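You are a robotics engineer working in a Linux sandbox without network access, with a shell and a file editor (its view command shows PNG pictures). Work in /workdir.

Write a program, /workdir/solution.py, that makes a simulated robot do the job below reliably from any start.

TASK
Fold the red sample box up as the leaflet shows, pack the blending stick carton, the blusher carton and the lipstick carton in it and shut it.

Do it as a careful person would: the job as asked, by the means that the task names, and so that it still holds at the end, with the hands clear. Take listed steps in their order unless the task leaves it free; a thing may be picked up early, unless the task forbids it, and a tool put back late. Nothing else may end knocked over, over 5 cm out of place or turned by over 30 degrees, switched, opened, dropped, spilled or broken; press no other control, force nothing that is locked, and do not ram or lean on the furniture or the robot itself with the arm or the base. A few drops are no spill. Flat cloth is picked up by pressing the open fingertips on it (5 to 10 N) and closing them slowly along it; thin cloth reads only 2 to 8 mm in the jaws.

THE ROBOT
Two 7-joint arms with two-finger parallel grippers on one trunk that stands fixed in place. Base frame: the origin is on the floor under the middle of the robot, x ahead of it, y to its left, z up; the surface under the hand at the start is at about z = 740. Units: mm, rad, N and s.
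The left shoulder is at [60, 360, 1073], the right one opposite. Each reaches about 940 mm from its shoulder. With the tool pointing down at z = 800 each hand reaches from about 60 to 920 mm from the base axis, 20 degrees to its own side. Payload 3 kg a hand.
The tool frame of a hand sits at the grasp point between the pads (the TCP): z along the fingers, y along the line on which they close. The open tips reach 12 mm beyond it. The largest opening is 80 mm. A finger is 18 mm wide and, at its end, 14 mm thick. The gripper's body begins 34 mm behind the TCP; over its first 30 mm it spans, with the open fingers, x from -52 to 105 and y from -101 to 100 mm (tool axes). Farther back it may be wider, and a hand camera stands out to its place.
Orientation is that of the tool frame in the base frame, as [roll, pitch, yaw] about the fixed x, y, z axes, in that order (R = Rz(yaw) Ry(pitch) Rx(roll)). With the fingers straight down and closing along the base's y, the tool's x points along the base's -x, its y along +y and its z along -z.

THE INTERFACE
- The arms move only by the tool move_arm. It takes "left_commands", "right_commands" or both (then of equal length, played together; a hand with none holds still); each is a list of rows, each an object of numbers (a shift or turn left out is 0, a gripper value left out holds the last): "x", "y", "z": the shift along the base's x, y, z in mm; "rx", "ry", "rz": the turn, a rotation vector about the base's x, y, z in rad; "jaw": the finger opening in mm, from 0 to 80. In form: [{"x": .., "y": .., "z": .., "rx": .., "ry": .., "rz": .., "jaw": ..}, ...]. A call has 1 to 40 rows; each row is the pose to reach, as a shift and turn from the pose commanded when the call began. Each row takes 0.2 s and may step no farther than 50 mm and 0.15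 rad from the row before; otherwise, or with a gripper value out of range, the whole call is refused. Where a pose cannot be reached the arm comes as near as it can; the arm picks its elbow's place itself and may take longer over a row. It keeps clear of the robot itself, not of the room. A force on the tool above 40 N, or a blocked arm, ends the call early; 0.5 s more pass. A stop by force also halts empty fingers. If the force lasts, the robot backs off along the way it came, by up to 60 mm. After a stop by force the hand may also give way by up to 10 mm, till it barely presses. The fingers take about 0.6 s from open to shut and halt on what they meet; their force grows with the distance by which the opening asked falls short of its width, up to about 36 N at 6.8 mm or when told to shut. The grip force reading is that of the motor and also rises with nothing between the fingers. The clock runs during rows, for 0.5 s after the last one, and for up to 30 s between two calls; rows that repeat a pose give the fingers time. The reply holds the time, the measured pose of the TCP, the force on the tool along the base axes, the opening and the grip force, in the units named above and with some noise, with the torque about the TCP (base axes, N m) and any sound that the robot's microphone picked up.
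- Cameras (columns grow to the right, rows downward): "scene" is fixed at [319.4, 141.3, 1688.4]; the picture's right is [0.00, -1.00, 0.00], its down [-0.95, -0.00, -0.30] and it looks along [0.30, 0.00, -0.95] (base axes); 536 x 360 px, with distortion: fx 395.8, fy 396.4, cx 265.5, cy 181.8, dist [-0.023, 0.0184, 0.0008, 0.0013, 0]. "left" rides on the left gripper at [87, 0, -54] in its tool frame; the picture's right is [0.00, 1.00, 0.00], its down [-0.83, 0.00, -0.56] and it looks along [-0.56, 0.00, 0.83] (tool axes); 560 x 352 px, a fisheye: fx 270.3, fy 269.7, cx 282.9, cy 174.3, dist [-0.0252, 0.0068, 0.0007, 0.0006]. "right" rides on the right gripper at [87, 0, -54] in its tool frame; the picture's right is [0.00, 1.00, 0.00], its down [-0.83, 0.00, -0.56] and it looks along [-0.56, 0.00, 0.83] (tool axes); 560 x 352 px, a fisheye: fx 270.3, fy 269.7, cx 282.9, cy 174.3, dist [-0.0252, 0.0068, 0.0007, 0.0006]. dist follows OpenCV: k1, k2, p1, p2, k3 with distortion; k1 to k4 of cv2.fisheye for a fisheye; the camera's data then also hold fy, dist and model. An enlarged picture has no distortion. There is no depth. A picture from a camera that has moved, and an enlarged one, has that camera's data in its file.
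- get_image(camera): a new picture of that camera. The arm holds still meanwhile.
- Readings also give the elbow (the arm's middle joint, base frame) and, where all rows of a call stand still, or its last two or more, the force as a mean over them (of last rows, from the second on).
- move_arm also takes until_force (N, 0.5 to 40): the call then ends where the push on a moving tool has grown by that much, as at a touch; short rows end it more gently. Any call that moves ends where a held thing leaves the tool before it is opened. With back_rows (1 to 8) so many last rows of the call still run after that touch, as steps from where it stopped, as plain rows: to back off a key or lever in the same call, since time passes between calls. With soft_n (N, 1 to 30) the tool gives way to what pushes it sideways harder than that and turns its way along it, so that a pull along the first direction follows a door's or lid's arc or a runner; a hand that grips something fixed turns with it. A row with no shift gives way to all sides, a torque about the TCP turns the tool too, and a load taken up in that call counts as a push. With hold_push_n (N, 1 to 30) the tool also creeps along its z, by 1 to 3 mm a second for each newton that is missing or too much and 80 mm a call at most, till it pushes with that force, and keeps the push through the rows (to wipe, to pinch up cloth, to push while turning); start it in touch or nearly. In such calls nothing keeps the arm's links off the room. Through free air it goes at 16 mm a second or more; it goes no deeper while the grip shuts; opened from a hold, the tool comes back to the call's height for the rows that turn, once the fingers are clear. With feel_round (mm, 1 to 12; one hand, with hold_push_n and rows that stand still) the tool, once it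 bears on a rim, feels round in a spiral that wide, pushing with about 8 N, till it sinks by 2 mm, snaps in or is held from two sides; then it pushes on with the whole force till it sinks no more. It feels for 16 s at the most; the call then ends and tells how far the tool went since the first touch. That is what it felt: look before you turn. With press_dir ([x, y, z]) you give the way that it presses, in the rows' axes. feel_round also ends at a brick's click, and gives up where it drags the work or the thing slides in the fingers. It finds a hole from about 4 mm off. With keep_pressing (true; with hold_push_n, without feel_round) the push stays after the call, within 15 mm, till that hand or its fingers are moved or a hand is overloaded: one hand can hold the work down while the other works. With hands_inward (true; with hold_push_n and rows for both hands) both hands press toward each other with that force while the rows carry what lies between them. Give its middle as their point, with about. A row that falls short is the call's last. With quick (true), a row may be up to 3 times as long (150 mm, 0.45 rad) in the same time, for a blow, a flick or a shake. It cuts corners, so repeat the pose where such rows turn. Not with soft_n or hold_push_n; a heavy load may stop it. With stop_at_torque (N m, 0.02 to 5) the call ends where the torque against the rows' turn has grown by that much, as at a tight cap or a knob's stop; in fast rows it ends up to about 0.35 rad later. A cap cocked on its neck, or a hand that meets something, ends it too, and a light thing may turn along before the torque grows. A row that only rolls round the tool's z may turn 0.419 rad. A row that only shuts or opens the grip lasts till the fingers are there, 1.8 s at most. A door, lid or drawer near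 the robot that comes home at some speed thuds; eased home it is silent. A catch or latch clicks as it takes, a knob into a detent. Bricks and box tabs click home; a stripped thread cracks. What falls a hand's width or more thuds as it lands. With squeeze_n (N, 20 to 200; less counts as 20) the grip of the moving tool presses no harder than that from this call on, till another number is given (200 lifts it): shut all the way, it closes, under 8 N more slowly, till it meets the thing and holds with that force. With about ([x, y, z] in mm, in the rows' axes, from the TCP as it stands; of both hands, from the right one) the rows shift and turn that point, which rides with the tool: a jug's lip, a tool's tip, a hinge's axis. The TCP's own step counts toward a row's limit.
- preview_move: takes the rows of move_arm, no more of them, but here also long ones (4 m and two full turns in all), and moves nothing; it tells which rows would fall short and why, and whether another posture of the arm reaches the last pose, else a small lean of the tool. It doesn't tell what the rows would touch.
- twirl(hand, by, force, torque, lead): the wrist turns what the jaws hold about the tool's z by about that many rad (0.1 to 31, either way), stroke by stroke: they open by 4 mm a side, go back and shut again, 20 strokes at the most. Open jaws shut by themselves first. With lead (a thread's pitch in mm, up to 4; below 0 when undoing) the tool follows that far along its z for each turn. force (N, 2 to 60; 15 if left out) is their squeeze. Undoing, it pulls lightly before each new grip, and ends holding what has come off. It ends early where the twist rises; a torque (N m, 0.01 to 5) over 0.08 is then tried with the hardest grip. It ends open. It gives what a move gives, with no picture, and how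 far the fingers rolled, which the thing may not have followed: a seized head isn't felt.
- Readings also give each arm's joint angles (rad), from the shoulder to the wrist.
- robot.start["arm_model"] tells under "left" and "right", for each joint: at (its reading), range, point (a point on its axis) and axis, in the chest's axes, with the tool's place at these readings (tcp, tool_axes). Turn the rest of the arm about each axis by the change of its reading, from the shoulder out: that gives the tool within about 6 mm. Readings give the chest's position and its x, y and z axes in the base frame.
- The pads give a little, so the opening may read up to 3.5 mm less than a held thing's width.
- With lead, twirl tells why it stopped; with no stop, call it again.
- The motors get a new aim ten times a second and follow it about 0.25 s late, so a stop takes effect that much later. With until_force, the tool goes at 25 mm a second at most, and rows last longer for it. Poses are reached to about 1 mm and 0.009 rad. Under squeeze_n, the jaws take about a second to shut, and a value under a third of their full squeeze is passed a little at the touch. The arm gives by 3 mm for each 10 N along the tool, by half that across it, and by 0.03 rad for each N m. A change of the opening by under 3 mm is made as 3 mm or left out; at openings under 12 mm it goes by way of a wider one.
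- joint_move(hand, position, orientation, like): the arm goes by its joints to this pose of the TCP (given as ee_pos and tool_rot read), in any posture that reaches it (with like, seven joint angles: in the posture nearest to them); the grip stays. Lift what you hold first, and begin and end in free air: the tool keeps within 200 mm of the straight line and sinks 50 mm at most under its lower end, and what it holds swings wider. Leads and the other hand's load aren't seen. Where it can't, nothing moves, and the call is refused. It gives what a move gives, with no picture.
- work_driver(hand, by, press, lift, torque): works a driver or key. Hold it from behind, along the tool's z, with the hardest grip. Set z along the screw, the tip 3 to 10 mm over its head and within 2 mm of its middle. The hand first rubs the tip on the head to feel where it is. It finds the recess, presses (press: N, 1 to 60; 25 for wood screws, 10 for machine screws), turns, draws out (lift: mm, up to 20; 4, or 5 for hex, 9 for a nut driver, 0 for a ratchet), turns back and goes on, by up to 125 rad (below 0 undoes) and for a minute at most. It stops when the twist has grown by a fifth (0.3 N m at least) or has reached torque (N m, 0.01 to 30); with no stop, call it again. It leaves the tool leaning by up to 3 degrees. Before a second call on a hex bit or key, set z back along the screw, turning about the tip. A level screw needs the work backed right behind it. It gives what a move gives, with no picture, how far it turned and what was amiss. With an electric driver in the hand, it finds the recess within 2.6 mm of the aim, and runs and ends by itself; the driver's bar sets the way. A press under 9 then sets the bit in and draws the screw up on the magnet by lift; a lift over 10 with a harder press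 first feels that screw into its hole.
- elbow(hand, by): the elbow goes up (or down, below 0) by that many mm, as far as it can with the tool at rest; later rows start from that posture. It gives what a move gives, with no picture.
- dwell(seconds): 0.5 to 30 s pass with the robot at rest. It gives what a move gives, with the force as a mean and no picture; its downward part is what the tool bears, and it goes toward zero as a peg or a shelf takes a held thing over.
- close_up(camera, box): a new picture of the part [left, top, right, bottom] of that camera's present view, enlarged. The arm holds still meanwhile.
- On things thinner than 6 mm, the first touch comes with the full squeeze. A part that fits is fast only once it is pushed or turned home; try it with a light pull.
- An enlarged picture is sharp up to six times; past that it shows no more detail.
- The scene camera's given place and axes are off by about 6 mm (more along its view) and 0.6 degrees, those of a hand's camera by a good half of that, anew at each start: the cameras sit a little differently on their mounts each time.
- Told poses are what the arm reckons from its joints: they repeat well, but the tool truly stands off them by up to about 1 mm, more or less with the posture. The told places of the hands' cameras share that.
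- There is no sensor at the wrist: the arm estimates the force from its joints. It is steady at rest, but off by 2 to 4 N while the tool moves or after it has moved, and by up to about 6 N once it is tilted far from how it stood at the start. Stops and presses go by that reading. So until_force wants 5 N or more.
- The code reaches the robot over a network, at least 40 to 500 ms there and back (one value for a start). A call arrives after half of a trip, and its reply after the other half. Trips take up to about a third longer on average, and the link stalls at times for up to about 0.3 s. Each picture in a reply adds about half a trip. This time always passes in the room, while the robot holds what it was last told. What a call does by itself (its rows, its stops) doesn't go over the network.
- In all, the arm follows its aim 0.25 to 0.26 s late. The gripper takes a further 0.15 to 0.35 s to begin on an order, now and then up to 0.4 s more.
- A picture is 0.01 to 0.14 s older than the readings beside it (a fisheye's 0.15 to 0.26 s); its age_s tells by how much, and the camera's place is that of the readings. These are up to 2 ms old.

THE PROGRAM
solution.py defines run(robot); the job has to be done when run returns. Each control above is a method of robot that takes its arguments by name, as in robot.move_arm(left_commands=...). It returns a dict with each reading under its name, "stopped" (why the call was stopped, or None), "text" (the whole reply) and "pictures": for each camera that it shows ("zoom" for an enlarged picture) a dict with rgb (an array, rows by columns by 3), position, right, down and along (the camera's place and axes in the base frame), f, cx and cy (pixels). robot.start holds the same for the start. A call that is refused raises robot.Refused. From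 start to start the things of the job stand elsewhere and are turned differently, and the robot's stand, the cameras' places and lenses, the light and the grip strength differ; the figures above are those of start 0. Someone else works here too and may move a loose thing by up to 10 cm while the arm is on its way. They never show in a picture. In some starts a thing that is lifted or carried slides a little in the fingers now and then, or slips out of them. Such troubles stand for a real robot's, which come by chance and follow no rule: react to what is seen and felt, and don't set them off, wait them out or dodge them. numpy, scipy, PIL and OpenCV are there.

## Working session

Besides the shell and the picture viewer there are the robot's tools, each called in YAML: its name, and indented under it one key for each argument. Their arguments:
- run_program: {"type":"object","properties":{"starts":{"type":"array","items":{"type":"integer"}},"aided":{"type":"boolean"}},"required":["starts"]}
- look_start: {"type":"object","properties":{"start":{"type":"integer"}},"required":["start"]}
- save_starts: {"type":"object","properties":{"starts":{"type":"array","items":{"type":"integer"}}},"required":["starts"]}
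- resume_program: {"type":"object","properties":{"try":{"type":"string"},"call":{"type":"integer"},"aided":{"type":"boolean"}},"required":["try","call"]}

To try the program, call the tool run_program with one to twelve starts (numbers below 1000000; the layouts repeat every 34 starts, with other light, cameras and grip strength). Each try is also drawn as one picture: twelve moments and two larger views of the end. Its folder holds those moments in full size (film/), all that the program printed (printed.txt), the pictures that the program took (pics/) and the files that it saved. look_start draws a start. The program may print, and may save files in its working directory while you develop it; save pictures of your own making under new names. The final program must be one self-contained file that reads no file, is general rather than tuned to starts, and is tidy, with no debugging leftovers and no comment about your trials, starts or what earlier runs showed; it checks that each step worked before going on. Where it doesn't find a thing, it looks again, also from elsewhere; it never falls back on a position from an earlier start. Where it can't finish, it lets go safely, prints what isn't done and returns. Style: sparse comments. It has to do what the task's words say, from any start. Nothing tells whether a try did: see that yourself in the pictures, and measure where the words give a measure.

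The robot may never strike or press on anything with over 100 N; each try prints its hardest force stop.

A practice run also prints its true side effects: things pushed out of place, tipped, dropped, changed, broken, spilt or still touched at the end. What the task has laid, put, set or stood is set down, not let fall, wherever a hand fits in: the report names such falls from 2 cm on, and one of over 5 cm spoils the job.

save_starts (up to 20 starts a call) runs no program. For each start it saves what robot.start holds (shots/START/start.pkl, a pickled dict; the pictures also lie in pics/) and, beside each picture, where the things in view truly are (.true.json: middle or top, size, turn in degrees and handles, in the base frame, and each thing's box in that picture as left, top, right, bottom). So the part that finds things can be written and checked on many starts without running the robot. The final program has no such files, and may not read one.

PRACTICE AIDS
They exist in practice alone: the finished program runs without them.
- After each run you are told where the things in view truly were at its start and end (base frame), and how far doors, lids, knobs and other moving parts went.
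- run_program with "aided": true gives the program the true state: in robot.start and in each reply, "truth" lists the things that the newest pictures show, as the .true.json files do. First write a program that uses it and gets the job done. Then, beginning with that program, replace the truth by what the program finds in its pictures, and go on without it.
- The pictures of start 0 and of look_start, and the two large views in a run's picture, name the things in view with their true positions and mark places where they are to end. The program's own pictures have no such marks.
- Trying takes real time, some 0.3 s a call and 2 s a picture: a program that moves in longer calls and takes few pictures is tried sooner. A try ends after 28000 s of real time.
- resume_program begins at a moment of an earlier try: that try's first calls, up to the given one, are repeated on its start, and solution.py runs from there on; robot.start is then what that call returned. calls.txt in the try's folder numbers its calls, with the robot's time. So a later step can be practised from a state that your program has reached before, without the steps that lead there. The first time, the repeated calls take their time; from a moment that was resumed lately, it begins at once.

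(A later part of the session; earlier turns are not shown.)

```bash
cd /workdir; cat src/a_base.py src/b_view.py src/c_box.py
```

```text
"""Folds the red sample box, packs the three cartons in it and shuts it.

The blank is first turned so that its lid points to the left and one side overhangs the table's
edge. The right hand then works from the front wall's end and the left hand from the lid's end.
Box frame: origin in the middle of the base, y toward the lid, z up from the table top.
Lengths are in mm, angles in degrees.
"""
import re

import cv2
import numpy as np
from scipy import ndimage
from scipy.spatial import ConvexHull
from scipy.spatial.transform import Rotation

TABLE = 740.0
CARD = 2.8
DOWN = np.diag([-1.0, 1.0, -1.0])


class GiveUp(Exception):
    """The job cannot be finished."""


class Stopped(Exception):
    """A move ended early."""


def V(*a):
    return np.array(a, float)


def cos(a):
    return np.cos(np.radians(a))


def sin(a):
    return np.sin(np.radians(a))


def wrap(a, span=360):
    return (a + span / 2) % span - span / 2


def Rx(a):
    return V((1, 0, 0), (0, cos(a), -sin(a)), (0, sin(a), cos(a)))


def Ry(a):
    return V((cos(a), 0, sin(a)), (0, 1, 0), (-sin(a), 0, cos(a)))


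def Rz(a):
    return V((cos(a), -sin(a), 0), (sin(a), cos(a), 0), (0, 0, 1))


def unit(v):
    return v / np.maximum(np.linalg.norm(v, axis=-1, keepdims=True), 1e-9)


# ---------------------------------------------------------------- pictures

class View:
    """A picture with its camera. Colours are log ratios, taken relative to the table's blue."""

    def __init__(self, camera, picture, blue=None, mount=np.zeros(6)):
        self.camera, self.picture, self.mount = camera, picture, mount
        self.rgb = picture['rgb'].astype(np.float32)
        log = np.log(cv2.GaussianBlur(self.rgb, (0, 0), 0.8) + 8)
        colour = np.dstack([log[..., 0] - log[..., 1], log[..., 2] - log[..., 1], log[..., 1]])
        self.valid = np.ones(self.rgb.shape[:2], np.float32)
        if picture.get('model') == 'fisheye':
            v, u = np.indices(self.valid.shape)
            self.valid[np.hypot(u - picture['cx'], v - picture['cy']) > picture['f']] = 0
            self.valid[v - picture['cy'] > 0.27 * picture['f']] = 0
        self.blue = self.table_colour(colour) if blue is None else blue
        near = (abs(colour - self.blue) < (0.09, 0.07, 0.7)).all(-1) & (self.valid > 0)
        if near.sum() > 3000:
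            self.blue = np.median(colour[near], axis=0)
        self.colour = colour - self.blue
        self.table = self.like((0, 0), (0.07, 0.06))
        self.red = np.clip((self.colour[..., 0] - 0.65) / 0.2, 0, 1)
        self.vote = (2 * self.red - 1) * self.valid
        self.redness = self.rgb[..., 0] - np.exp(self.blue[0] + 0.55) * self.rgb[..., 1]

    def table_colour(self, colour):
        x, y = np.mgrid[480:800:6, -450:450:6]
        spots = np.dstack([x, y, np.full(x.shape, TABLE)])
        seen = self.at(colour, spots)[self.at(self.valid, spots) > 0.9]
        seen = seen[seen[:, 1] - seen[:, 0] > np.percentile(seen[:, 1] - seen[:, 0], 92) - 0.12]
        return np.median(seen, axis=0)

    def like(self, hue, spread):
        off = (self.colour[..., :2] - np.float32(hue)) / np.float32(spread)
        return np.exp(-0.5 * (off ** 2).sum(-1) ** 2)

    def place(self, mount=None):
        """The camera's position and axes, set right by the error of its mount."""
        mount = self.mount if mount is None else mount
        axes = V(self.picture['right'], self.picture['down'], self.picture['along']).T
        return self.picture['position'] + axes @ mount[:3], axes @ Rx(mount[3]) @ Ry(mount[4]) @ Rz(mount[5])

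    def project(self, points, mount=None):
        position, axes = self.place(mount)
        x, y, z = np.moveaxis((points - position) @ axes, -1, 0)
        pic, k = self.picture, self.picture.get('dist')
        if pic.get('model') == 'fisheye':
            r = np.maximum(np.hypot(x, y), 1e-9)
            t = np.arctan2(r, z)
            scale = t * (1 + k[0] * t ** 2 + k[1] * t ** 4 + k[2] * t ** 6 + k[3] * t ** 8) / r
            u, v = x * scale, y * scale
        else:
            u, v = x / np.maximum(z, 1), y / np.maximum(z, 1)
            if k is not None:
                r2 = u * u + v * v
                g = 1 + k[0] * r2 + k[1] * r2 ** 2 + k[4] * r2 ** 3
                u, v = (u * g + 2 * k[2] * u * v + k[3] * (r2 + 2 * u * u),
                        v * g + 2 * k[3] * u * v + k[2] * (r2 + 2 * v * v))
        return np.stack([pic['f'] * u + pic['cx'], pic.get('fy', pic['f']) * v + pic['cy']], -1)

    def at(self, image, points):
        return sample(image, self.project(points))


def sample(image, pixels):
    grid = np.clip(np.atleast_2d(pixels), -10, 5000).astype(np.float32)
    grid = grid if grid.ndim == 3 else grid[:, None]
    out = cv2.remap(image.astype(np.float32, copy=False), grid, None, cv2.INTER_LINEAR)
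    return out.reshape(pixels.shape[:-1] + image.shape[2:])


# ---------------------------------------------------------------- the box

def both_sides(name, parent, hinge, axis, outline):
    return {name + end: (parent + end if parent == 'side' else parent, (s * hinge[0], hinge[1]),
                         (axis[0], s * axis[1]), [(s * x, y) for x, y in outline[::s]])
            for s, end in ((1, '+'), (-1, '-'))}


def across(*half):
    return list(half) + [(-x, y) for x, y in half[::-1]]


# name: parent, a point of the crease, its axis, the outline (anticlockwise) in the flat blank
PANELS = {
    'base': (None, None, None, across((91.5, -56.5), (91.5, 56.5))),
    **both_sides('side', 'base', (91.5, 0), (0, -1), [(91.5, -53.2), (134.7, -53.2), (134.7, 53.2), (91.5, 53.2)]),
    **both_sides('front ear', 'side', (0, -53.2), (-1, 0),
                 [(95.3, -53.2), (95.3, -108.6), (122.6, -108.6), (132.8, -88), (132.8, -53.2)]),
    **both_sides('back ear', 'side', (0, 53.2), (1, 0),
                 [(95.3, 53.2), (132.8, 53.2), (132.8, 83), (122.4, 103.6), (95.3, 103.6)]),
    'front wall': ('base', (0, -56.5), (-1, 0), across((91.5, -99.5), (91.5, -56.5))),
    'wall top': ('front wall', (0, -99.5), (-1, 0), across((88.5, -106.2), (88.5, -99.5))),
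    'inner wall': ('wall top', (0, -106.2), (-1, 0),
                   across((32, -146.7), (35, -149.6), (66, -149.6), (69, -146.7), (86, -146.7), (88.7, -106.2))),
    'back wall': ('base', (0, 56.5), (1, 0), across((91.5, 56.5), (91.5, 99.7))),
    'lid': ('back wall', (0, 99.7), (1, 0), across((86.8, 99.7), (86.8, 202.9))),
    'flap': ('lid', (0, 202.9), (1, 0), across((82, 202.9), (71, 237.5))),
    **both_sides('wing', 'lid', (86.8, 0), (0, -1),
                 [(86.8, 105), (100, 111), (108, 120), (122, 144), (122, 182.5), (86.8, 196.2)]),
}
NAMES = list(PANELS)
HULLS = [V(*p[3])[ConvexHull(p[3]).vertices] for p in PANELS.values()]


def rim_points(spacing=4.0):
    """Points along the panels' edges: panel, place, outward direction, and whether it is a crease."""
    rows = []
    for i, (name, (_, _, _, outline)) in enumerate(PANELS.items()):
        creases = [(V(*p[1]), V(*p[2])) for n, p in PANELS.items() if p[0] and name in (n, p[0])]
        for a, b in zip(V(*outline), np.roll(outline, -1, axis=0)):
            out = unit(V(b[1] - a[1], a[0] - b[0]))
            crease = any(abs(out @ axis) < 0.01 and abs(out @ (a - at)) < 1 for at, axis in creases)
            n = max(1, int(np.linalg.norm(b - a) / spacing))
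            rows += [(i, *(a + (b - a) * (j + 0.5) / n), CARD / 2, *out, 0, crease) for j in range(n)]
    rows = V(*rows)
    return rows[:, 0].astype(int), rows[:, 1:4], rows[:, 4:7], rows[:, 7] > 0


RIM_PANEL, RIM_PLACE, RIM_OUT, RIM_CREASE = rim_points()


def panel_frames(box):
    """Each panel's turn and shift from the flat blank; box holds x, y, yaw and the creases' angles."""
    frames = {}
    for name, (parent, hinge, axis, _) in PANELS.items():
        if parent is None:
            frames[name] = Rz(box['yaw']), V(box['x'], box['y'], TABLE)
            continue
        R, t = frames[parent]
        fold = Rx(axis[0] * box[name]) if axis[0] else Ry(axis[1] * box[name])
        hinge = V(*hinge, CARD / 2)
        frames[name] = R @ fold, t + R @ (hinge - fold @ hinge)
    return V(*[f[0] for f in frames.values()]), V(*[f[1] for f in frames.values()])


def placed(frames, panel, points):
    return np.einsum('nij,nj->ni', frames[0][panel], points) + frames[1][panel]


def behind_card(frames, eye, points):
    """For each point, where its ray meets the card (1 is the point itself, inf is nowhere)."""
    nearest = np.full(len(points), np.inf)
    for R, t, corners in zip(*frames, HULLS):
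        start, ray = (eye - t) @ R, (points - eye) @ R
        share = (CARD / 2 - start[2]) / np.where(abs(ray[:, 2]) < 1e-9, 1e-9, ray[:, 2])
        hit = start[:2] + ray[:, :2] * share[:, None]
        out = (np.roll(corners, -1, axis=0) - corners)[:, ::-1] * (1, -1)
        inside = (hit @ out.T <= (corners * out).sum(1)).all(1) & (share > 0)
        nearest = np.where(inside, np.minimum(nearest, share), nearest)
    return nearest


def visible_rim(view, box):
    """The edges that this view can show: those against the background and cut ones that face it."""
    frames = panel_frames(box)
    eye = view.place()[0]
    R = frames[0][RIM_PANEL]
    sight = unit(np.einsum('nji,nj->ni', R, eye - placed(frames, RIM_PANEL, RIM_PLACE)))
    along = np.cross((0, 0, 1), RIM_OUT)
    aside = unit(np.cross(along, sight)) * np.sign(sight[:, 2:] + 1e-9)
    facing = (sight * RIM_OUT).sum(1) > 0.25
    local = RIM_PLACE + CARD / 2 * np.where(RIM_CREASE[:, None], aside, np.sign(sight[:, 2:]) * V(0, 0, 1))
    point = placed(frames, RIM_PANEL, local)
    bare = np.isinf(behind_card(frames, eye, placed(frames, RIM_PANEL, local + 4.5 * aside)))
    local[bare & facing & ~RIM_CREASE, 2] = CARD / 2
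    free = behind_card(frames, eye, point) > 1 - 4 / np.linalg.norm(point - eye, axis=1)
    pixel = view.project(placed(frames, RIM_PANEL, local))
    tangent = unit(view.project(placed(frames, RIM_PANEL, local + along)) - pixel)
    normal = tangent[:, ::-1] * (1, -1)
    normal *= np.sign(((view.project(placed(frames, RIM_PANEL, local + aside)) - pixel) * normal).sum(1))[:, None]
    keep = free & (bare | facing & ~RIM_CREASE) & (sample(view.valid, pixel) > 0.99)
    return RIM_PANEL[keep], local[keep], pixel[keep], normal[keep], bare[keep]


def match_rim(view, box, reach):
    """Looks along each edge's normal, up to reach pixels, for the step from red to not red."""
    panel, local, pixel, normal, bare = visible_rim(view, box)
    steps = np.arange(-reach - 1.5, reach + 1.6, 0.5)
    if not len(panel):
        return panel, local, pixel, normal
    line = pixel[:, None] + normal[:, None] * steps[:, None]
    redness, red = sample(view.redness, line), sample(view.red, line)
    drop = redness[:, 1:-5] - redness[:, 5:-1]
    step = (drop[:, 1:-1] >= drop[:, :-2]) & (drop[:, 1:-1] > drop[:, 2:]) & (drop[:, 1:-1] > 9)
    inner, outer = red[:, :-8], red[:, 8:]
    step &= (inner > 0.7) & np.where(bare[:, None], outer < 0.4, np.minimum(outer, red[:, 6:-2]) < 0.9)
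    best = np.argmax(step * drop[:, 1:-1] / (1 + (steps[4:-4] / reach) ** 2), axis=1)
    rows = np.arange(len(best))
    a, b, c = (drop[rows, best + i] for i in range(3))
    offset = steps[4:-4][best] + 0.25 * (a - c) / np.minimum(a - 2 * b + c, -1e-6)
    found = step[rows, best]
    return panel[found], local[found], (pixel + normal * offset[:, None])[found], normal[found]


def fit_box(views, box, spread, reaches=(10, 6, 4, 3, 2.5), calibrate=False):
    """Fits the values named in spread, and if asked the cameras' mounts, to the edges in the views."""
    keys = list(spread)
    cameras = sorted({v.camera for v in views}) if calibrate else []
    prior = V(*[box[k] for k in keys], *np.zeros(6 * len(cameras)))
    sigma = V(*spread.values(), *[3, 3, 3, 0.4, 0.4, 0.4] * len(cameras))
    values = prior.copy()

    def state(values):
        mounts = dict(zip(cameras, values[len(keys):].reshape(-1, 6)))
        return {**box, **dict(zip(keys, values))}, mounts

    for reach in reaches:
        matches = [match_rim(v, state(values)[0], reach) for v in views]

        def misses(values):
            now, mounts = state(values)
            frames = panel_frames(now)
            return np.concatenate([((v.project(placed(frames, p, at), mounts.get(v.camera)) - seen) * n).sum(1)
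                                   for v, (p, at, seen, n) in zip(views, matches)])

        miss = misses(values)
        J = V(*[(misses(values + 0.01 * e) - miss) / 0.01 for e in np.eye(len(values))]).T
        change = np.zeros(len(values))
        for scale in (reach, reach / 2, reach / 3, reach / 4):
            weight = 0.25 / (1 + ((miss + J @ change) / scale) ** 2) ** 2
            change = np.linalg.solve(J.T @ (J * weight[:, None]) + np.diag(sigma ** -2),
                                     (prior - values) / sigma ** 2 - J.T @ (weight * miss))
        values += change
        for v in views:
            v.mount = state(values)[1].get(v.camera, v.mount)
    return state(values)[0]


def cover(view, box):
    """How many more red than other pixels the box would cover in this view."""
    pixels = np.clip(view.project(placed(panel_frames(box), RIM_PANEL, RIM_PLACE)), -2000, 2000)
    mask = np.zeros(view.valid.shape, np.uint8)
    for i in range(len(NAMES)):
        cv2.fillPoly(mask, [np.int32(pixels[RIM_PANEL == i] * 8)], 1, shift=3)
    return float(view.vote[mask > 0].sum())


def edge_support(view, box):
    """For each edge point in view, from 0 to 1, whether the picture has an edge there."""
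    _, _, pixel, normal, bare = visible_rim(view, box)
    if not len(pixel):
        return np.zeros(0), bare
    inner, outer = pixel - 1.5 * normal, pixel + 1.5 * normal
    drop = sample(view.redness, inner) - sample(view.redness, outer)
    return np.clip(drop / 15, 0, 1) * (sample(view.colour[..., 0], inner) - sample(view.colour[..., 0], outer) > 0.1), bare


def climb(score, state, steps, rounds=4):
    """Pattern search for the best score, with steps that halve each round."""
    best = score(state)
    for i in range(rounds):
        for _ in range(12):
            tries = [{**state, k: state[k] + s * d / 2 ** i} for k, d in steps.items() for s in (1, -1)]
            scores = [score(t) for t in tries]
            if max(scores) <= best:
                break
            best, state = max(scores), tries[int(np.argmax(scores))]
    return state, best


def agreement(views, box):
    return sum(cover(v, box) + 8 * (edge_support(v, box)[0] - 0.35).sum() for v in views)


def find_box(views, box, scan, calibrate=False):
    """Follows the box from its last known state; scan gives the angles to try for creases just worked on."""
    place = {'x': 20, 'y': 20, 'yaw': 8}
    for _ in range(2):
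        for name, angles in scan.items():
            box = max(({**box, name: a} for a in angles), key=lambda state: agreement(views, state))
        box = climb(lambda state: sum(cover(v, state) for v in views), box, {'x': 12, 'y': 12, 'yaw': 4})[0]
        box = fit_box(views, box, place, (8, 4))
    creases = {n: 6 if n in scan else 2 for n in NAMES[1:] if box[n] or n in scan}
    box = fit_box(views, box, {**place, **creases}, calibrate=calibrate)
    support = np.concatenate([s[bare] for s, bare in (edge_support(v, box) for v in views)])
    return box, support.mean() if len(support) > 40 else 0.0
```

```bash
cd /workdir; cat src/d_table.py src/e_hands.py
```

```text
# ---------------------------------------------------------------- the table and the cartons

CARTONS = {'blending stick': (75, 34, 21), 'blusher': (50, 50, 18), 'lipstick': (78, 23, 23)}
SHOULDER = {'right': V(60, -360), 'left': V(60, 360)}
WORK_YAW = {'right': 90, 'left': -90}
TURN_POINT = V(0, 20, 0)
CELL = 3.0
GRID = np.moveaxis(np.mgrid[240:1080:CELL, -620:720:CELL], 0, -1)


def from_above(views, layer, height=0.0):
    """Each view's layer as it falls on a level plane, and how much of it is seen."""
    spots = np.dstack([GRID, np.full(GRID.shape[:2], TABLE + height)])
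    return (V(*[v.at(layer(v) * v.valid, spots) for v in views]), V(*[v.at(v.valid, spots) for v in views]))


def mean_from_above(views, layer, height=0.0):
    values, seen = from_above(views, layer, height)
    return values.sum(0) / (seen.sum(0) + 0.2)


def area(*outlines):
    mask = np.zeros(GRID.shape[:2], np.uint8)
    for points in outlines:
        cv2.fillConvexPoly(mask, cv2.convexHull(np.int32(np.round((points[:, 1::-1] - GRID[0, 0, ::-1]) / CELL))), 1)
    return mask > 0


def distance_to(mask):
    return ndimage.distance_transform_edt(~mask) * CELL


def footprint(box):
    points = placed(panel_frames(box), RIM_PANEL, RIM_PLACE)
    return area(*[points[RIM_PANEL == i] for i in range(len(NAMES))])


def find_blank(views):
    labels, count = ndimage.label(mean_from_above(views, lambda v: v.red) > 0.5)
    if not count:
        return None
    cells = GRID[labels == 1 + np.argmax(np.bincount(labels.ravel())[1:])]
    middle = cells.mean(0)
    long_way = np.linalg.eigh(np.cov(cells.T))[1][:, 1]
    found = []
    for yaw in np.degrees(np.arctan2(long_way[1], long_way[0])) + V(-90, 90):
        x, y = middle - (Rz(yaw) @ V(0, 35, 0))[:2]
        flat = {**dict.fromkeys(NAMES[1:], 0.0), 'x': x, 'y': y, 'yaw': yaw}
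        found.append(climb(lambda box: sum(cover(v, box) for v in views), flat, {'x': 12, 'y': 12, 'yaw': 6}))
    box, quality = find_box(views, max(found, key=lambda f: f[1])[0], {}, calibrate=True)
    return box if quality > 0.7 else None


def looks_like(view, name):
    if name == 'blusher':
        return view.like((0.52, -0.03), (0.17, 0.08))
    dark = np.clip((-0.45 - view.colour[..., 2]) / 0.3, 0, 1)
    if name == 'blending stick':
        return view.like((0.2, -0.08), (0.09, 0.055)) * (1 - dark)
    return np.maximum(dark * view.like((0.22, -0.12), (0.25, 0.25)), view.like((0.3, -0.24), (0.1, 0.09)) * 0.4)


def corners(carton):
    unit_box = V(*[(x, y, z) for x in (-0.5, 0.5) for y in (-0.5, 0.5) for z in (0, 1)])
    return V(carton['x'], carton['y'], TABLE + carton['z']) + (unit_box * carton['size']) @ Rz(carton['yaw']).T


def spot_carton(views, name, within):
    """The place within that area where something of the carton's colour and size stands free."""
    size = CARTONS[name]
    like = mean_from_above(views, lambda v: looks_like(v, name), size[2] * 0.7).astype(np.float32)
    ground = mean_from_above(views, lambda v: np.maximum(v.table, v.red), size[2] * 0.7).astype(np.float32)
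    offsets = np.moveaxis(np.mgrid[-66:67:CELL, -66:67:CELL], 0, -1)
    best = (0.25, None)
    for yaw in range(0, 180, 10):
        outside = (abs(offsets @ Rz(yaw)[:2, :2]) - V(*size[:2]) / 2).max(-1)
        body, ring = np.float32(outside < 0), np.float32((outside > 6) & (outside < 18))
        score = cv2.filter2D(like, -1, body / body.sum()) * cv2.filter2D(ground, -1, ring / ring.sum()) * within
        if score.max() > best[0]:
            x, y = GRID[np.unravel_index(score.argmax(), score.shape)]
            best = (score.max(), {'name': name, 'x': x, 'y': y, 'z': 0.0, 'yaw': yaw, 'size': size})
    return best[1]


def fit_carton(views, carton):
    """Fits the carton's outline; also tells how well it then fills and fits the picture."""
    votes = []
    for v in views:
        floor = v.like((-0.15, -0.27), (0.2, 0.15))
        ground = np.maximum(np.maximum(v.table, np.clip(v.red * 2 - 1, 0, 1)), floor)
        like = looks_like(v, carton['name'])
        votes.append(np.clip(like + 0.5 * (1 - ground) - ground * (1 - like), -1, 1) * v.valid)

    def inside(v, state):
        mask = np.zeros(v.valid.shape, np.uint8)
        pixels = np.int32(np.clip(v.project(corners(state)), -2000, 2000) * 16)
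        return cv2.fillConvexPoly(mask, cv2.convexHull(pixels), 1, shift=4) > 0

    def score(state):
        return sum(vote[inside(v, state)].sum() for v, vote in zip(views, votes))

    carton, best = climb(score, carton, {'x': 6, 'y': 6, 'yaw': 8}, 5)
    return carton, best / max(1, sum((inside(v, carton) * v.valid).sum() for v in views))


class Table:
    """What the survey shows of the table top: its near and right edges and what stands on it."""

    def __init__(self, views):
        self.bare = from_above(views, lambda v: v.table)[0].max(0) > 0.5
        sure = ndimage.binary_opening(mean_from_above(views, lambda v: v.table) > 0.4, iterations=4)
        labels, _ = ndimage.label(sure)
        top = labels == 1 + np.argmax(np.bincount(labels.ravel())[1:])
        x, y = GRID[..., 0], GRID[..., 1]
        rows = top.any(0) & (abs(y[0] - 50) < 300)
        self.near = np.percentile(np.where(top, x, np.inf).min(0)[rows], 30) - CELL / 2
        columns = top.any(1) & (x[:, 0] < self.near + 400)
        self.right = np.percentile(np.where(top, y, np.inf).min(1)[columns], 30) - CELL / 2
        self.top = (x > self.near) & (y > self.right)

    def mark_obstacles(self, box, cartons):
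        known = distance_to(footprint(box) | area(*[corners(c) for c in cartons])) < 14
        rim = distance_to(~self.top) < 12
        self.obstacles = ndimage.binary_opening(~self.bare & ~known & ~rim)
        self.room = distance_to(self.obstacles) - distance_to(~self.obstacles)

    def hand_room(self, spots, yaw):
        """The room that an upright hand has there. Its body is higher than the foot of what it may meet."""
        body = V(*[(x, y) for x in (-27, 27) for y in (-102, -60, 60, 102)], (-104, -15), (-104, 15), (53, 0))
        fingers = V(*[(x, y) for x in (-10, 10) for y in (-50, 50)])
        return np.minimum(least(self.room, spots, body, yaw) + 20, least(self.room, spots, fingers, yaw))

    def station(self):
        """Where the box is best folded: in both arms' reach, with room for the hands."""
        x = self.near + 95
        choices = [y for y in range(-140, -30, 5) if y - 160 > self.right] or [self.right + 160]
        y = max(choices, key=lambda y: min(self.room[work_area(x, y)].min(), 20) - 0.1 * abs(y + 65))
        return x, y

    def parking(self, carton, hand, keep_clear, taken):
        """The best free place and hand's yaw for a carton: outside keep_clear, with finger room from taken."""
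        spots = GRID[::3, ::3].reshape(-1, 2)
        long, wide, _ = V(*carton['size']) / 2
        outline = V(*[(x, y) for x in (-long, 0, long) for y in (-wide, 0, wide)])
        fingers = np.vstack([outline, V(*[(x, y) for x in (-10, 10) for y in (-wide - 28, wide + 28)])])
        free = np.minimum(distance_to(keep_clear), 0.6 * distance_to(~self.top))
        apart = distance_to(taken | self.obstacles)
        reach = 790 - np.linalg.norm(spots - SHOULDER[hand], axis=1)
        travel = np.linalg.norm(spots - (carton['x'], carton['y']), axis=1)
        best = (-np.inf,)
        for yaw in (0, WORK_YAW[hand]):
            margin = np.min([least(free, spots, outline, yaw), least(apart, spots, fingers, yaw) - 6,
                             self.hand_room(spots, yaw), reach], axis=0)
            score = np.where(margin > 3, np.minimum(margin, 22) - 0.03 * travel, -np.inf)
            if score.max() > best[0]:
                best = (score.max(), *spots[score.argmax()], yaw)
        return best[1:]


def least(field, spots, outline, yaw):
    """The least value of a map under an outline, for the outline set at each of the spots."""
    cells = (np.reshape(spots, (-1, 1, 2)) + outline @ Rz(yaw)[:2, :2].T - GRID[0, 0]) / CELL
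    return ndimage.map_coordinates(field, np.moveaxis(cells, -1, 0), order=1, mode='nearest').min(1)


def work_area(x, y):
    """Where the blank, the fingers and the leaning hands' cameras come near the table."""
    parts = ((-155, 155, -130, 205), (-170, 170, 10, 55), (-105, 105, -165, 255), (-45, 45, -290, 0), (-55, 65, 0, 385))
    return area(*[V((a, c), (a, d), (b, c), (b, d)) + (x, y) for a, b, c, d in parts])


def swept_area(box, x, y):
    """What the blank passes over when it is slid to the station and turned there."""
    start, end = V(box['x'], box['y']) + (Rz(box['yaw']) @ TURN_POINT)[:2], V(x, y) + TURN_POINT[:2]
    way = [(start + (end - start) * t, box['yaw']) for t in np.linspace(0, 1, 8)]
    way += [(end, yaw) for yaw in np.linspace(wrap(box['yaw']), 0, 24)]
    swept = [footprint({**box, **dict(zip('xy', at - (Rz(yaw) @ TURN_POINT)[:2])), 'yaw': yaw}) for at, yaw in way]
    return distance_to(np.any(swept, axis=0)) < 22


# ---------------------------------------------------------------- the hands

ELBOW_OUT = [-0.55, 1.1, 0.95, 2.0, -1.15, 0.5, -0.5]
TIP = V(*[(x, y, 12) for x in (-6, 6) for y in (-13.5, 13.5)], *[(x, y, 9) for x in (-9, 9) for y in (-14.5, 14.5)])


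def tool(yaw, to_x=0, to_y=0):
    """A hand that points down, turned by yaw, its wrist leaning toward +x and +y."""
    return Rx(-to_y) @ Ry(to_x) @ Rz(yaw) @ DOWN


def by(local, point, R, jaw=0):
    """The pose (position, orientation, opening) that brings this point of the tool to point."""
    return V(*point) - R @ V(*local), R, jaw


def shut(point, R):
    """Shut fingers with their tip over point and their lowest corner at its height."""
    tip = R @ V(0, 0, 12)
    return V(*point) - (tip[0], tip[1], (TIP @ R.T)[:, 2].min()), R, 0


def pad(point, R, jaw, side):
    """Open fingers; the lower edge of the pad on that side (along x) is at point."""
    y = np.sign(R[0, 1] * side) * jaw / 2
    tip = R @ V(0, y, 12)
    return V(*point) - (tip[0], tip[1], ((TIP * (1, 0, 1) + (0, y, 0)) @ R.T)[:, 2].min()), R, jaw


def moved(pose, x=0, y=0, z=0, jaw=None):
    return pose[0] + (x, y, z), pose[1], pose[2] if jaw is None else jaw


class Hands:
    """Moves the two hands through poses given in a frame on the table."""

    def __init__(self, robot):
        self.robot, self.reading = robot, robot.start
        self.carrying, self.clicks = False, 0
        self.aim = {hand: self.measured(hand) for hand in SHOULDER}
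        self.frame()

    def frame(self, x=0, y=0, yaw=0):
        self.origin, self.axes = V(x, y, TABLE), Rz(yaw)

    def measured(self, hand):
        return V(*self.reading[hand + '_ee_pos']), Rotation.from_euler('xyz', self.reading[hand + '_tool_rot']).as_matrix()

    def width(self, hand):
        return self.reading[hand + '_gripper_width']

    def pose(self, hand):
        p, R = self.aim[hand]
        return self.axes.T @ (p - self.origin), self.axes.T @ R, None

    def call(self, control, **arguments):
        try:
            self.reading = {**self.reading, **getattr(self.robot, control)(**arguments)}
        except self.robot.Refused as why:
            raise Stopped(str(why))
        self.clicks += sum(line.count('click') for line in self.reading['text'].splitlines() if line.startswith('heard'))
        return self.reading

    def rows(self, ways, step, turn):
        """Both hands' ways cut into equal numbers of short steps."""
        rows = {hand: [(*self.aim[hand], None)] for hand in ways}
        for i in range(max(map(len, ways.values()))):
            legs = {}
            for hand, way in ways.items():
                p, R, jaw = way[min(i, len(way) - 1)] if way else self.pose(hand)
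                p0, R0, _ = rows[hand][-1]
                spin = Rotation.from_matrix(self.axes @ R @ R0.T).as_rotvec()
                legs[hand] = p0, R0, self.origin + self.axes @ p - p0, spin, jaw
            n = int(np.ceil(max(max(np.linalg.norm(leg[2]) / step, np.linalg.norm(leg[3]) / turn, 1) for leg in legs.values())))
            for hand, (p0, R0, shift, spin, jaw) in legs.items():
                rows[hand] += [(p0 + shift * k / n, Rotation.from_rotvec(spin * k / n).as_matrix() @ R0, jaw)
                               for k in range(1, n + 1)]
        return {hand: r[1:] for hand, r in rows.items()}

    def command(self, hand, p, R, jaw):
        p0, R0 = self.aim[hand]
        values = map(float, (*(p - p0), *Rotation.from_matrix(R @ R0.T).as_rotvec()))
        return {**dict(zip(('x', 'y', 'z', 'rx', 'ry', 'rz'), values)), **({} if jaw is None else {'jaw': float(jaw)})}

    def move(self, right=(), left=(), step=40, turn=0.13, **options):
        """Returns whether a touch that was asked for ended the move."""
        ways = {'right': right, 'left': left}
        rows = self.rows(ways, step, turn)
        moving = [hand for hand in ways if ways[hand]]
        for _ in range(12):
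            commands = {hand + '_commands': [self.command(hand, *row) for row in rows[hand][:40]] for hand in moving}
            why = self.call('move_arm', **commands, **options)['stopped']
            done = 40
            if why:
                self.aim = {hand: self.measured(hand) for hand in ways}
                if 'left the tool' not in why and 'until_force' in options:
                    return True
                if 'left the tool' not in why or self.carrying:
                    raise Stopped(why)
                # Card sliding off a finger also counts as a lost thing: both hands go on from there.
                row = re.search(r'row (\d+)', why)
                done, moving = max(int(row.group(1)) - 2, 0) if row else 0, list(ways)
            else:
                self.aim.update({hand: rows[hand][:40][-1][:2] for hand in moving})
                if any(np.linalg.norm(self.measured(hand)[0] - self.aim[hand][0]) > 20 for hand in moving):
                    self.aim = {hand: self.measured(hand) for hand in ways}
                    raise Stopped('a hand fell short of its pose')
            rows = {hand: r[done:] for hand, r in rows.items()}
            if not rows['left']:
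                return False
        raise Stopped('a move kept stopping')

    def one(self, hand, *way, **options):
        return self.move(**{hand: way}, **options)

    def rise(self, hand, by_mm, step=15):
        self.one(hand, moved(self.pose(hand), z=by_mm), step=step)

    def reach(self, hand, pose, over=130):
        """Goes to a pose in free air from above, then swings the elbow out, which keeps the arms apart."""
        self.one(hand, moved(pose, z=max(0, over - pose[0][2])), pose, step=45, turn=0.145)
        p, R = self.aim[hand]
        angles = Rotation.from_matrix(R).as_euler('xyz').tolist()
        if self.call('joint_move', hand=hand, position=p.tolist(), orientation=angles, like=ELBOW_OUT)['stopped']:
            self.aim = {hand: self.measured(hand) for hand in SHOULDER}
            raise Stopped(self.reading['stopped'])

    def wait(self, seconds):
        self.call('dwell', seconds=seconds)
```

```bash
cd /workdir; cat src/f_fold.py
```

```text
# ---------------------------------------------------------------- folding (poses are in the box frame)
# Card springs back by nearly half, so free panels are bent far past their place and held there a while.

def hold(hands, hand, spot, depth=6.5):
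    """Presses flat card down with shut fingers; the arm's give sets the force."""
    R = tool(WORK_YAW[hand], 0, -25 if hand == 'right' else 25)
    hands.reach(hand, shut((*spot, 55), R))
    hands.one(hand, shut((*spot, 8), R), step=25)
    hands.one(hand, shut((*spot, CARD - depth), R), step=2.5)


def fold_over(hands, hand, at, length, now, peak):
    """Raises a panel by its edge with one pad and lays it over. at(distance from the crease, height) is the pad's pose."""
    push = 6

    def edge(angle, r, below=0):
        return at(r * cos(angle) + 1.4 * sin(angle), max(-2, 1.4 + r * sin(angle) - 1.4 * cos(angle) - below))

    def lift(angles, floor, below):
        """Returns whether the edge is still on the pad. The give of the jaws tells how hard the pad presses."""
        nonlocal push
        hands.one(hand, at(length + 7, hands.pose(hand)[0][2] - 12), at(length + 6, 6), step=15)
        free = hands.width(hand)
        hands.one(hand, at(length + 4, floor), at(length - push, floor), step=2)
        for angle in angles:
            hands.one(hand, edge(angle, length - push, below), step=1.5)
            give = hands.width(hand) - free
            if give < 0.3 and angle > angles[0]:
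                return False
            push = min(push + np.clip(2.3 * (1.1 - give), -1, 2), 12)
        return True

    # The first lift slips off early, but leaves the edge high enough for the pad to get a hold.
    for attempt in range(4 if now < 25 else 0):
        if now < 8 or attempt:
            lift((3, 7, 12, 17, 22, 26), -2, 0)
        if lift((12, 22, 34), 0, 5):
            break
    else:
        hands.one(hand, at(length + 7, 25), at(length + 4, 3), step=15)
    hands.one(hand, edge(47, length - push, 5), edge(60, length - push, 5), step=2.5)
    hands.one(hand, *[edge(a, length - 10) for a in np.arange(peak, 85, -10)[::-1]], step=4)
    hands.wait(8)
    hands.one(hand, at(8, length - 7), at(length - 10, length - 3), at(length - 10, length + 30), step=15)


def side_up(hands, box, s, peak):
    R = tool(-90, 2.7 * s)

    def at(out, z):
        return pad((s * (91.5 + out), 32, z), R, 60, s)

    hold(hands, 'right', (-35 * s, -34))
    hands.one('left', pad((s * 141, 100, 100), R, 60, s))
    hands.reach('left', at(49, 55), over=0)
    fold_over(hands, 'left', at, 43.2, box[named('side', s)], peak)
    hands.move([moved(hands.pose('right'), z=60)], [pad((s * 120, 110, 80), R, 60, s)], step=15)


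def take_side(hands, hand, s, y, lean):
    grip = V(s * 92.5, y, 31), tool(WORK_YAW[hand], 2 * s, lean), 40
    hands.reach(hand, moved(grip, z=45))
    hands.one(hand, grip, step=15)
    hands.one(hand, moved(grip, jaw=0), squeeze_n=200)


def leave_side(hands, hand):
    hands.one(hand, moved(hands.pose(hand), jaw=30))
    hands.rise(hand, 50, step=20)


def sweep_ear(hands, hand, s, peak):
    end = -1 if hand == 'right' else 1
    R = tool(WORK_YAW[hand], 0, 15 * end)

    def at(angle, z=20):
        off = 1.4 + 21.5 * abs(cos(angle)) + 10 * abs(sin(angle))
        return shut((s * (91.5 - 31 * sin(angle) + off * cos(angle)), end * (53.2 + 31 * cos(angle) + off * sin(angle)), z), R)

    hands.reach(hand, at(-55, 60))
    hands.one(hand, at(-55), step=20)
    hands.one(hand, *[at(a) for a in np.linspace(-55, peak, 15)], step=8)
    hands.wait(3)
    hands.one(hand, at(120), at(80), at(75, 65), step=15)


def front_ear_in(hands, box, s, peak):
    take_side(hands, 'left', s, 43, 23)
    sweep_ear(hands, 'right', s, peak)
    leave_side(hands, 'left')


def tip_over(hands, hand, crease, angle, at_top=None):
    """Tips the box, held by a side, over one of its creases, so that the table bends the panel beyond."""
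    p, R, _ = hands.pose(hand)
    pivot = V(0, crease, CARD / 2)
    way = [(pivot + T @ (p - pivot), T @ R, None) for T in map(Rx, np.linspace(0, -np.sign(crease) * angle, 10))]
    hands.one(hand, *way, turn=0.08, step=20)
    hands.wait(3)
    if at_top:
        at_top()
    hands.one(hand, *way[::-1], turn=0.1, step=20)
    leave_side(hands, hand)


def start_front_wall(hands, box, angle):
    hands.one('right', shut((0, -300, 190), tool(90, 0, -15)))
    take_side(hands, 'left', -1, -15, 18)
    tip_over(hands, 'left', -56.5, angle)


def front_wall_up(hands, box, hold_s):
    def at(y, z):
        return by((-9, 0, 9), (0, y, z), tool(90, 0, -25))

    hands.reach('right', at(-160, 50))
    hold(hands, 'left', (0, 44), 5.5)
    hands.one('right', at(-152, 11), step=15)
    hands.one('right', at(-137, 11), at(-131, 24), step=3)
    hands.one('right', at(-112, 49), at(-85, 62), at(-66, 60), at(-54, 57), step=5)
    hands.wait(hold_s)
    hands.one('right', at(-100, 60), at(-135, 66), at(-150, 100), step=15)
    hands.rise('left', 60)


def crease_wall_top(hands, box, hold_s):
    """The upper of the two creases would give first; a grip across it makes the lower one give."""
    def at(wall, top, jaw, out=14):
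        return V(0, -56.5, 1.4) + 43 * V(0, -cos(wall), sin(wall)) + out * V(0, -cos(top), sin(top)), tool(0, 0, top - 90), jaw

    hands.reach('right', at(58, 62, 44, 85), over=160)
    hold(hands, 'left', (0, 44), 5.5)
    hands.one('right', at(58, 62, 44, 25), step=15)
    hands.one('right', at(58, 62, 44), step=4)
    hands.one('right', at(58, 62, 0), squeeze_n=200)
    hands.one('right', at(54, 83, 0, 12), at(42, 87, 0, 13), at(22, 90, 0), turn=0.08, step=5)
    hands.wait(hold_s)
    hands.one('right', at(42, 84, 0), step=10)
    hands.one('right', at(42, 84, 30))
    hands.one('right', at(42, 80, 30, 75), step=15)
    hands.rise('left', 60)


def roll_inner_wall(hands, box):
    """One finger rolls the inner wall over; then both pinch the double wall until its tabs drop into the slots."""
    def at(y, z, lean=32, jaw=40, back=0.0):
        return by((0, jaw / 2 + back, 12), (0, y, z), tool(0, 0, -lean), jaw)

    def snug(y, z, lean, slack):
        return at(y, z, lean, (y + 57.9) / cos(lean) + slack)

    def pinch(lean):
        return by((0, 0, 12), (0, -52.5, 9), tool(0, 0, lean))

    hands.reach('right', at(-112, 105, back=13.5), over=160)
    hold(hands, 'left', (0, 44), 5.5)
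    hands.one('right', at(-108, 70, back=13.5), step=20)
    hands.one('right', *[at(y, z, back=13.5) for y, z in ((-88, 74), (-63, 81), (-41, 79))], step=6)
    hands.one('right', at(-25, 67, back=13.5), step=4)
    hands.one('right', at(-32.5, 52), at(-31, 43), step=3)
    hands.one('right', at(-31, 35, 28, 34), at(-34, 29, 28, 28), step=2, turn=0.04)
    hands.one('left', moved(hands.pose('left'), z=12), shut((0, 125, 70), tool(-90, 0, 25)), step=15)
    hands.one('right', snug(-31, 27, 20, 2), snug(-30, 22, 0, 1), snug(-31, 9, 0, 1), step=2.5, turn=0.06)
    clicks = hands.clicks
    for _ in range(4):
        hands.one('right', pinch(0), squeeze_n=200, step=1.5)
        for _ in range(12):
            hands.one('right', pinch(5), pinch(-3), pinch(0), turn=0.04)
            if hands.width('right') < 11.5:
                # Pressing down drags the inner wall along, which seats the tabs.
                hands.one('right', moved(pinch(0), z=-4), step=1.5)
            hands.wait(3)
            if hands.clicks >= clicks + 2:
                break
        hands.one('right', moved(pinch(0), jaw=50))
        hands.rise('right', 60, step=20)
        if hands.clicks < clicks + 2:
            press_front_wall(hands)
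            hands.rise('right', 40)
        if hands.clicks >= clicks + 2:
            return
        hands.one('right', moved(pinch(0), z=70, jaw=40))
        hands.one('right', moved(pinch(0), jaw=40), step=10)


def press_front_wall(hands):
    R = tool(90, 0, -20)
    hands.reach('right', shut((0, -50, 80), R))
    hands.one('right', shut((0, -47, 52), R), step=15)
    hands.one('right', shut((0, -47, 39.5), R), step=2.5)


def back_ear_in(hands, box, s, peak):
    press_front_wall(hands)
    sweep_ear(hands, 'left', s, peak)
    hands.rise('right', 40)


def wing_in(hands, box, s, peak):
    def at(out, z):
        over = np.clip((28 - out) / 28, 0, 1)
        return pad((s * (87 + out), 154 - 12 * over, z), tool(90, 2.7 * s, -10 * over), 60, s)

    hold(hands, 'left', (-30 * s, 193))
    hands.reach('right', at(41, 55))
    fold_over(hands, 'right', at, 35, box[named('wing', s)], peak)
    hands.move([moved(hands.pose('right'), y=-40, z=60)], [moved(hands.pose('left'), z=60)], step=15)


def start_flap(hands, box, angle):
    def let_go():
        hands.one('left', moved(hands.pose('left'), z=10), shut((0, 262, 45), tool(-90, 0, 25)), step=15)

    hold(hands, 'left', (-10, 217), 5)
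    take_side(hands, 'right', -1, 20, -28)
    tip_over(hands, 'right', 203, angle, let_go)


def flap_in(hands, box, y):
    """The flap is left at about 60 degrees: its spring against the inner wall is what keeps the lid shut."""
    def at(y, z):
        return by((-9, 0, 9), (35, y, z), tool(-90, 0, 20))

    hands.reach('left', at(250, 40))
    hold(hands, 'right', (-20, 140), 5.8)
    hands.one('left', at(245, 9), step=15)
    hands.one('left', at(232, 9), at(225, 14), at(213, 20), step=2.5)
    hands.one('left', at(y, 25), step=3)
    hands.wait(8)
    hands.one('left', at(225, 25), at(255, 60), step=15)
    hands.one('right', moved(hands.pose('right'), z=40), shut((0, 60, 120), tool(90, 0, -20)), step=20)


def start_back_wall(hands, box, angle):
    take_side(hands, 'right', -1, 20, -28)
    tip_over(hands, 'right', 56.5, angle)


def behind_lid(first, last):
    """The left hand's way as it pushes the straight back wall and lid from one angle to another."""
    way = []
    for a in np.linspace(first, last, 9):
        end = V(56.5 + 147 * cos(a) + 1.4 * sin(a), 1.4 + 147 * sin(a) - 1.4 * cos(a))
        way.append(by((-9, 0, 9), (0, *(end - 17 * V(cos(max(a, 65)), sin(max(a, 65))))), tool(-90, 0, 25)))
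    return way


def back_wall_up(hands, box, hold_s):
    way = behind_lid(box['back wall'] - 2, 94)
    hold(hands, 'right', (0, -8), 5.5)
    hands.reach('left', moved(way[0], y=40, z=50), over=190)
    hands.one('left', moved(way[0], y=25), step=20)
    hands.one('left', *way, step=8)
    hands.wait(hold_s)
    way = behind_lid(90, 36)
    hands.one('left', *way, moved(way[-1], y=35), step=15)
    hands.rise('right', 70)


def on_lid(wall, lid, along, off=0.0):
    """A point on the lid's outside, that far from its crease."""
    a, n = wall + lid, CARD / 2 + off
    return V(0, 56.5 + 43.2 * cos(wall) + along * cos(a) + n * sin(a), 1.4 + 43.2 * sin(wall) + along * sin(a) - n * cos(a))


def hold_front(hands):
    R = tool(90, 0, -40)
    hands.reach('right', shut((0, -60, 80), R))
    hands.one('right', shut((0, -60, 47), R), step=15)
    hands.one('right', shut((0, -60, 33), R), step=2)


def crease_lid(hands, box, peak):
    def at(wall, lid, along=75, off=0.5):
        return by((-8, 0, 10), on_lid(wall, lid, along, off), tool(-90, 0, 25))

    way = behind_lid(box['back wall'] - 4, 90)
    hold_front(hands)
    hands.reach('left', moved(way[0], y=35), over=210)
    hands.one('left', *way, at(90, 15, 83), at(90, 30, 78), at(90, 45), at(90, peak), step=8)
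    hands.wait(4)
    hands.one('left', at(90, 45), at(90, 35), at(70, 30), at(45, 28, off=15), step=15)
    hands.rise('right', 50)


def on_heel(wall, lid, off=0):
    return by((-8, 0, 10), on_lid(wall, lid, 15, off), tool(-90, 0, 43))


def on_crease(lid):
    """The fingertip lies flat on the lid just ahead of its crease, and presses the box on the table."""
    return by((4, 0, 12), (0, 57.6, 38.6), tool(-90, 0, 90 - lid))


def tuck_flap(hands):
    """The left hand brings the lid down and holds it, while the right one guides the flap in behind the front wall."""
    def on_flap(lid, flap, off=0.0, along=20):
        a, n = lid + flap, 2.2 + off
        point = 0, 56.5 - 103.2 * sin(lid) - along * sin(a) + n * cos(a), 44.6 + 103.2 * cos(lid) + along * cos(a) + n * sin(a)
        return by((-7.5, 0, 10.5), point, tool(90, 0, -8))

    hold_front(hands)
    hands.reach('left', moved(on_heel(45, 36, 12), y=45, z=30), over=210)
    hands.one('left', on_heel(45, 36, 12), step=20)
    hands.one('left', on_heel(50, 37), on_heel(70, 37), on_heel(90, 40), step=4)
    hands.one('left', on_crease(48), step=2)
    hands.one('right', shut((0, -68, 55), tool(90, 0, -40)), shut((0, -120, 85), tool(90, 0, -25)), step=10)
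    hands.one('right', on_flap(45, 60, 15, 70), on_flap(36, 60, 5), step=20)
    hands.one('right', on_flap(45, 60), on_flap(56, 62), step=4)
    steps = (58, 75, -0.5), (61, 90, -1), (65, 105, -1.5), (71, 106, -1.5), (77, 103, -1.5)
    hands.move([on_flap(*s) for s in steps], [on_crease(s[0]) for s in steps], step=2.5)
    off = moved(hands.pose('right'), y=-20)
    hands.one('right', off, moved(off, y=-20, z=40), step=5)


def press_lid(hands):
    hands.one('right', shut((0, -27, 100), tool(90, 0, -15)), step=25)
    hands.one('right', shut((0, -32, 42), tool(90, 0, -15)), step=3)
    hands.wait(5)
    hands.rise('right', 40, step=4)
    hands.rise('left', 40, step=4)


def let_lid_up(hands):
    hands.one('left', on_crease(48), on_heel(85, 40), on_heel(60, 37), on_heel(40, 36, 12), step=4)
    hands.one('left', moved(hands.pose('left'), y=45, z=30), step=15)


def named(panel, s):
    return panel + ('+' if s > 0 else '-')
```

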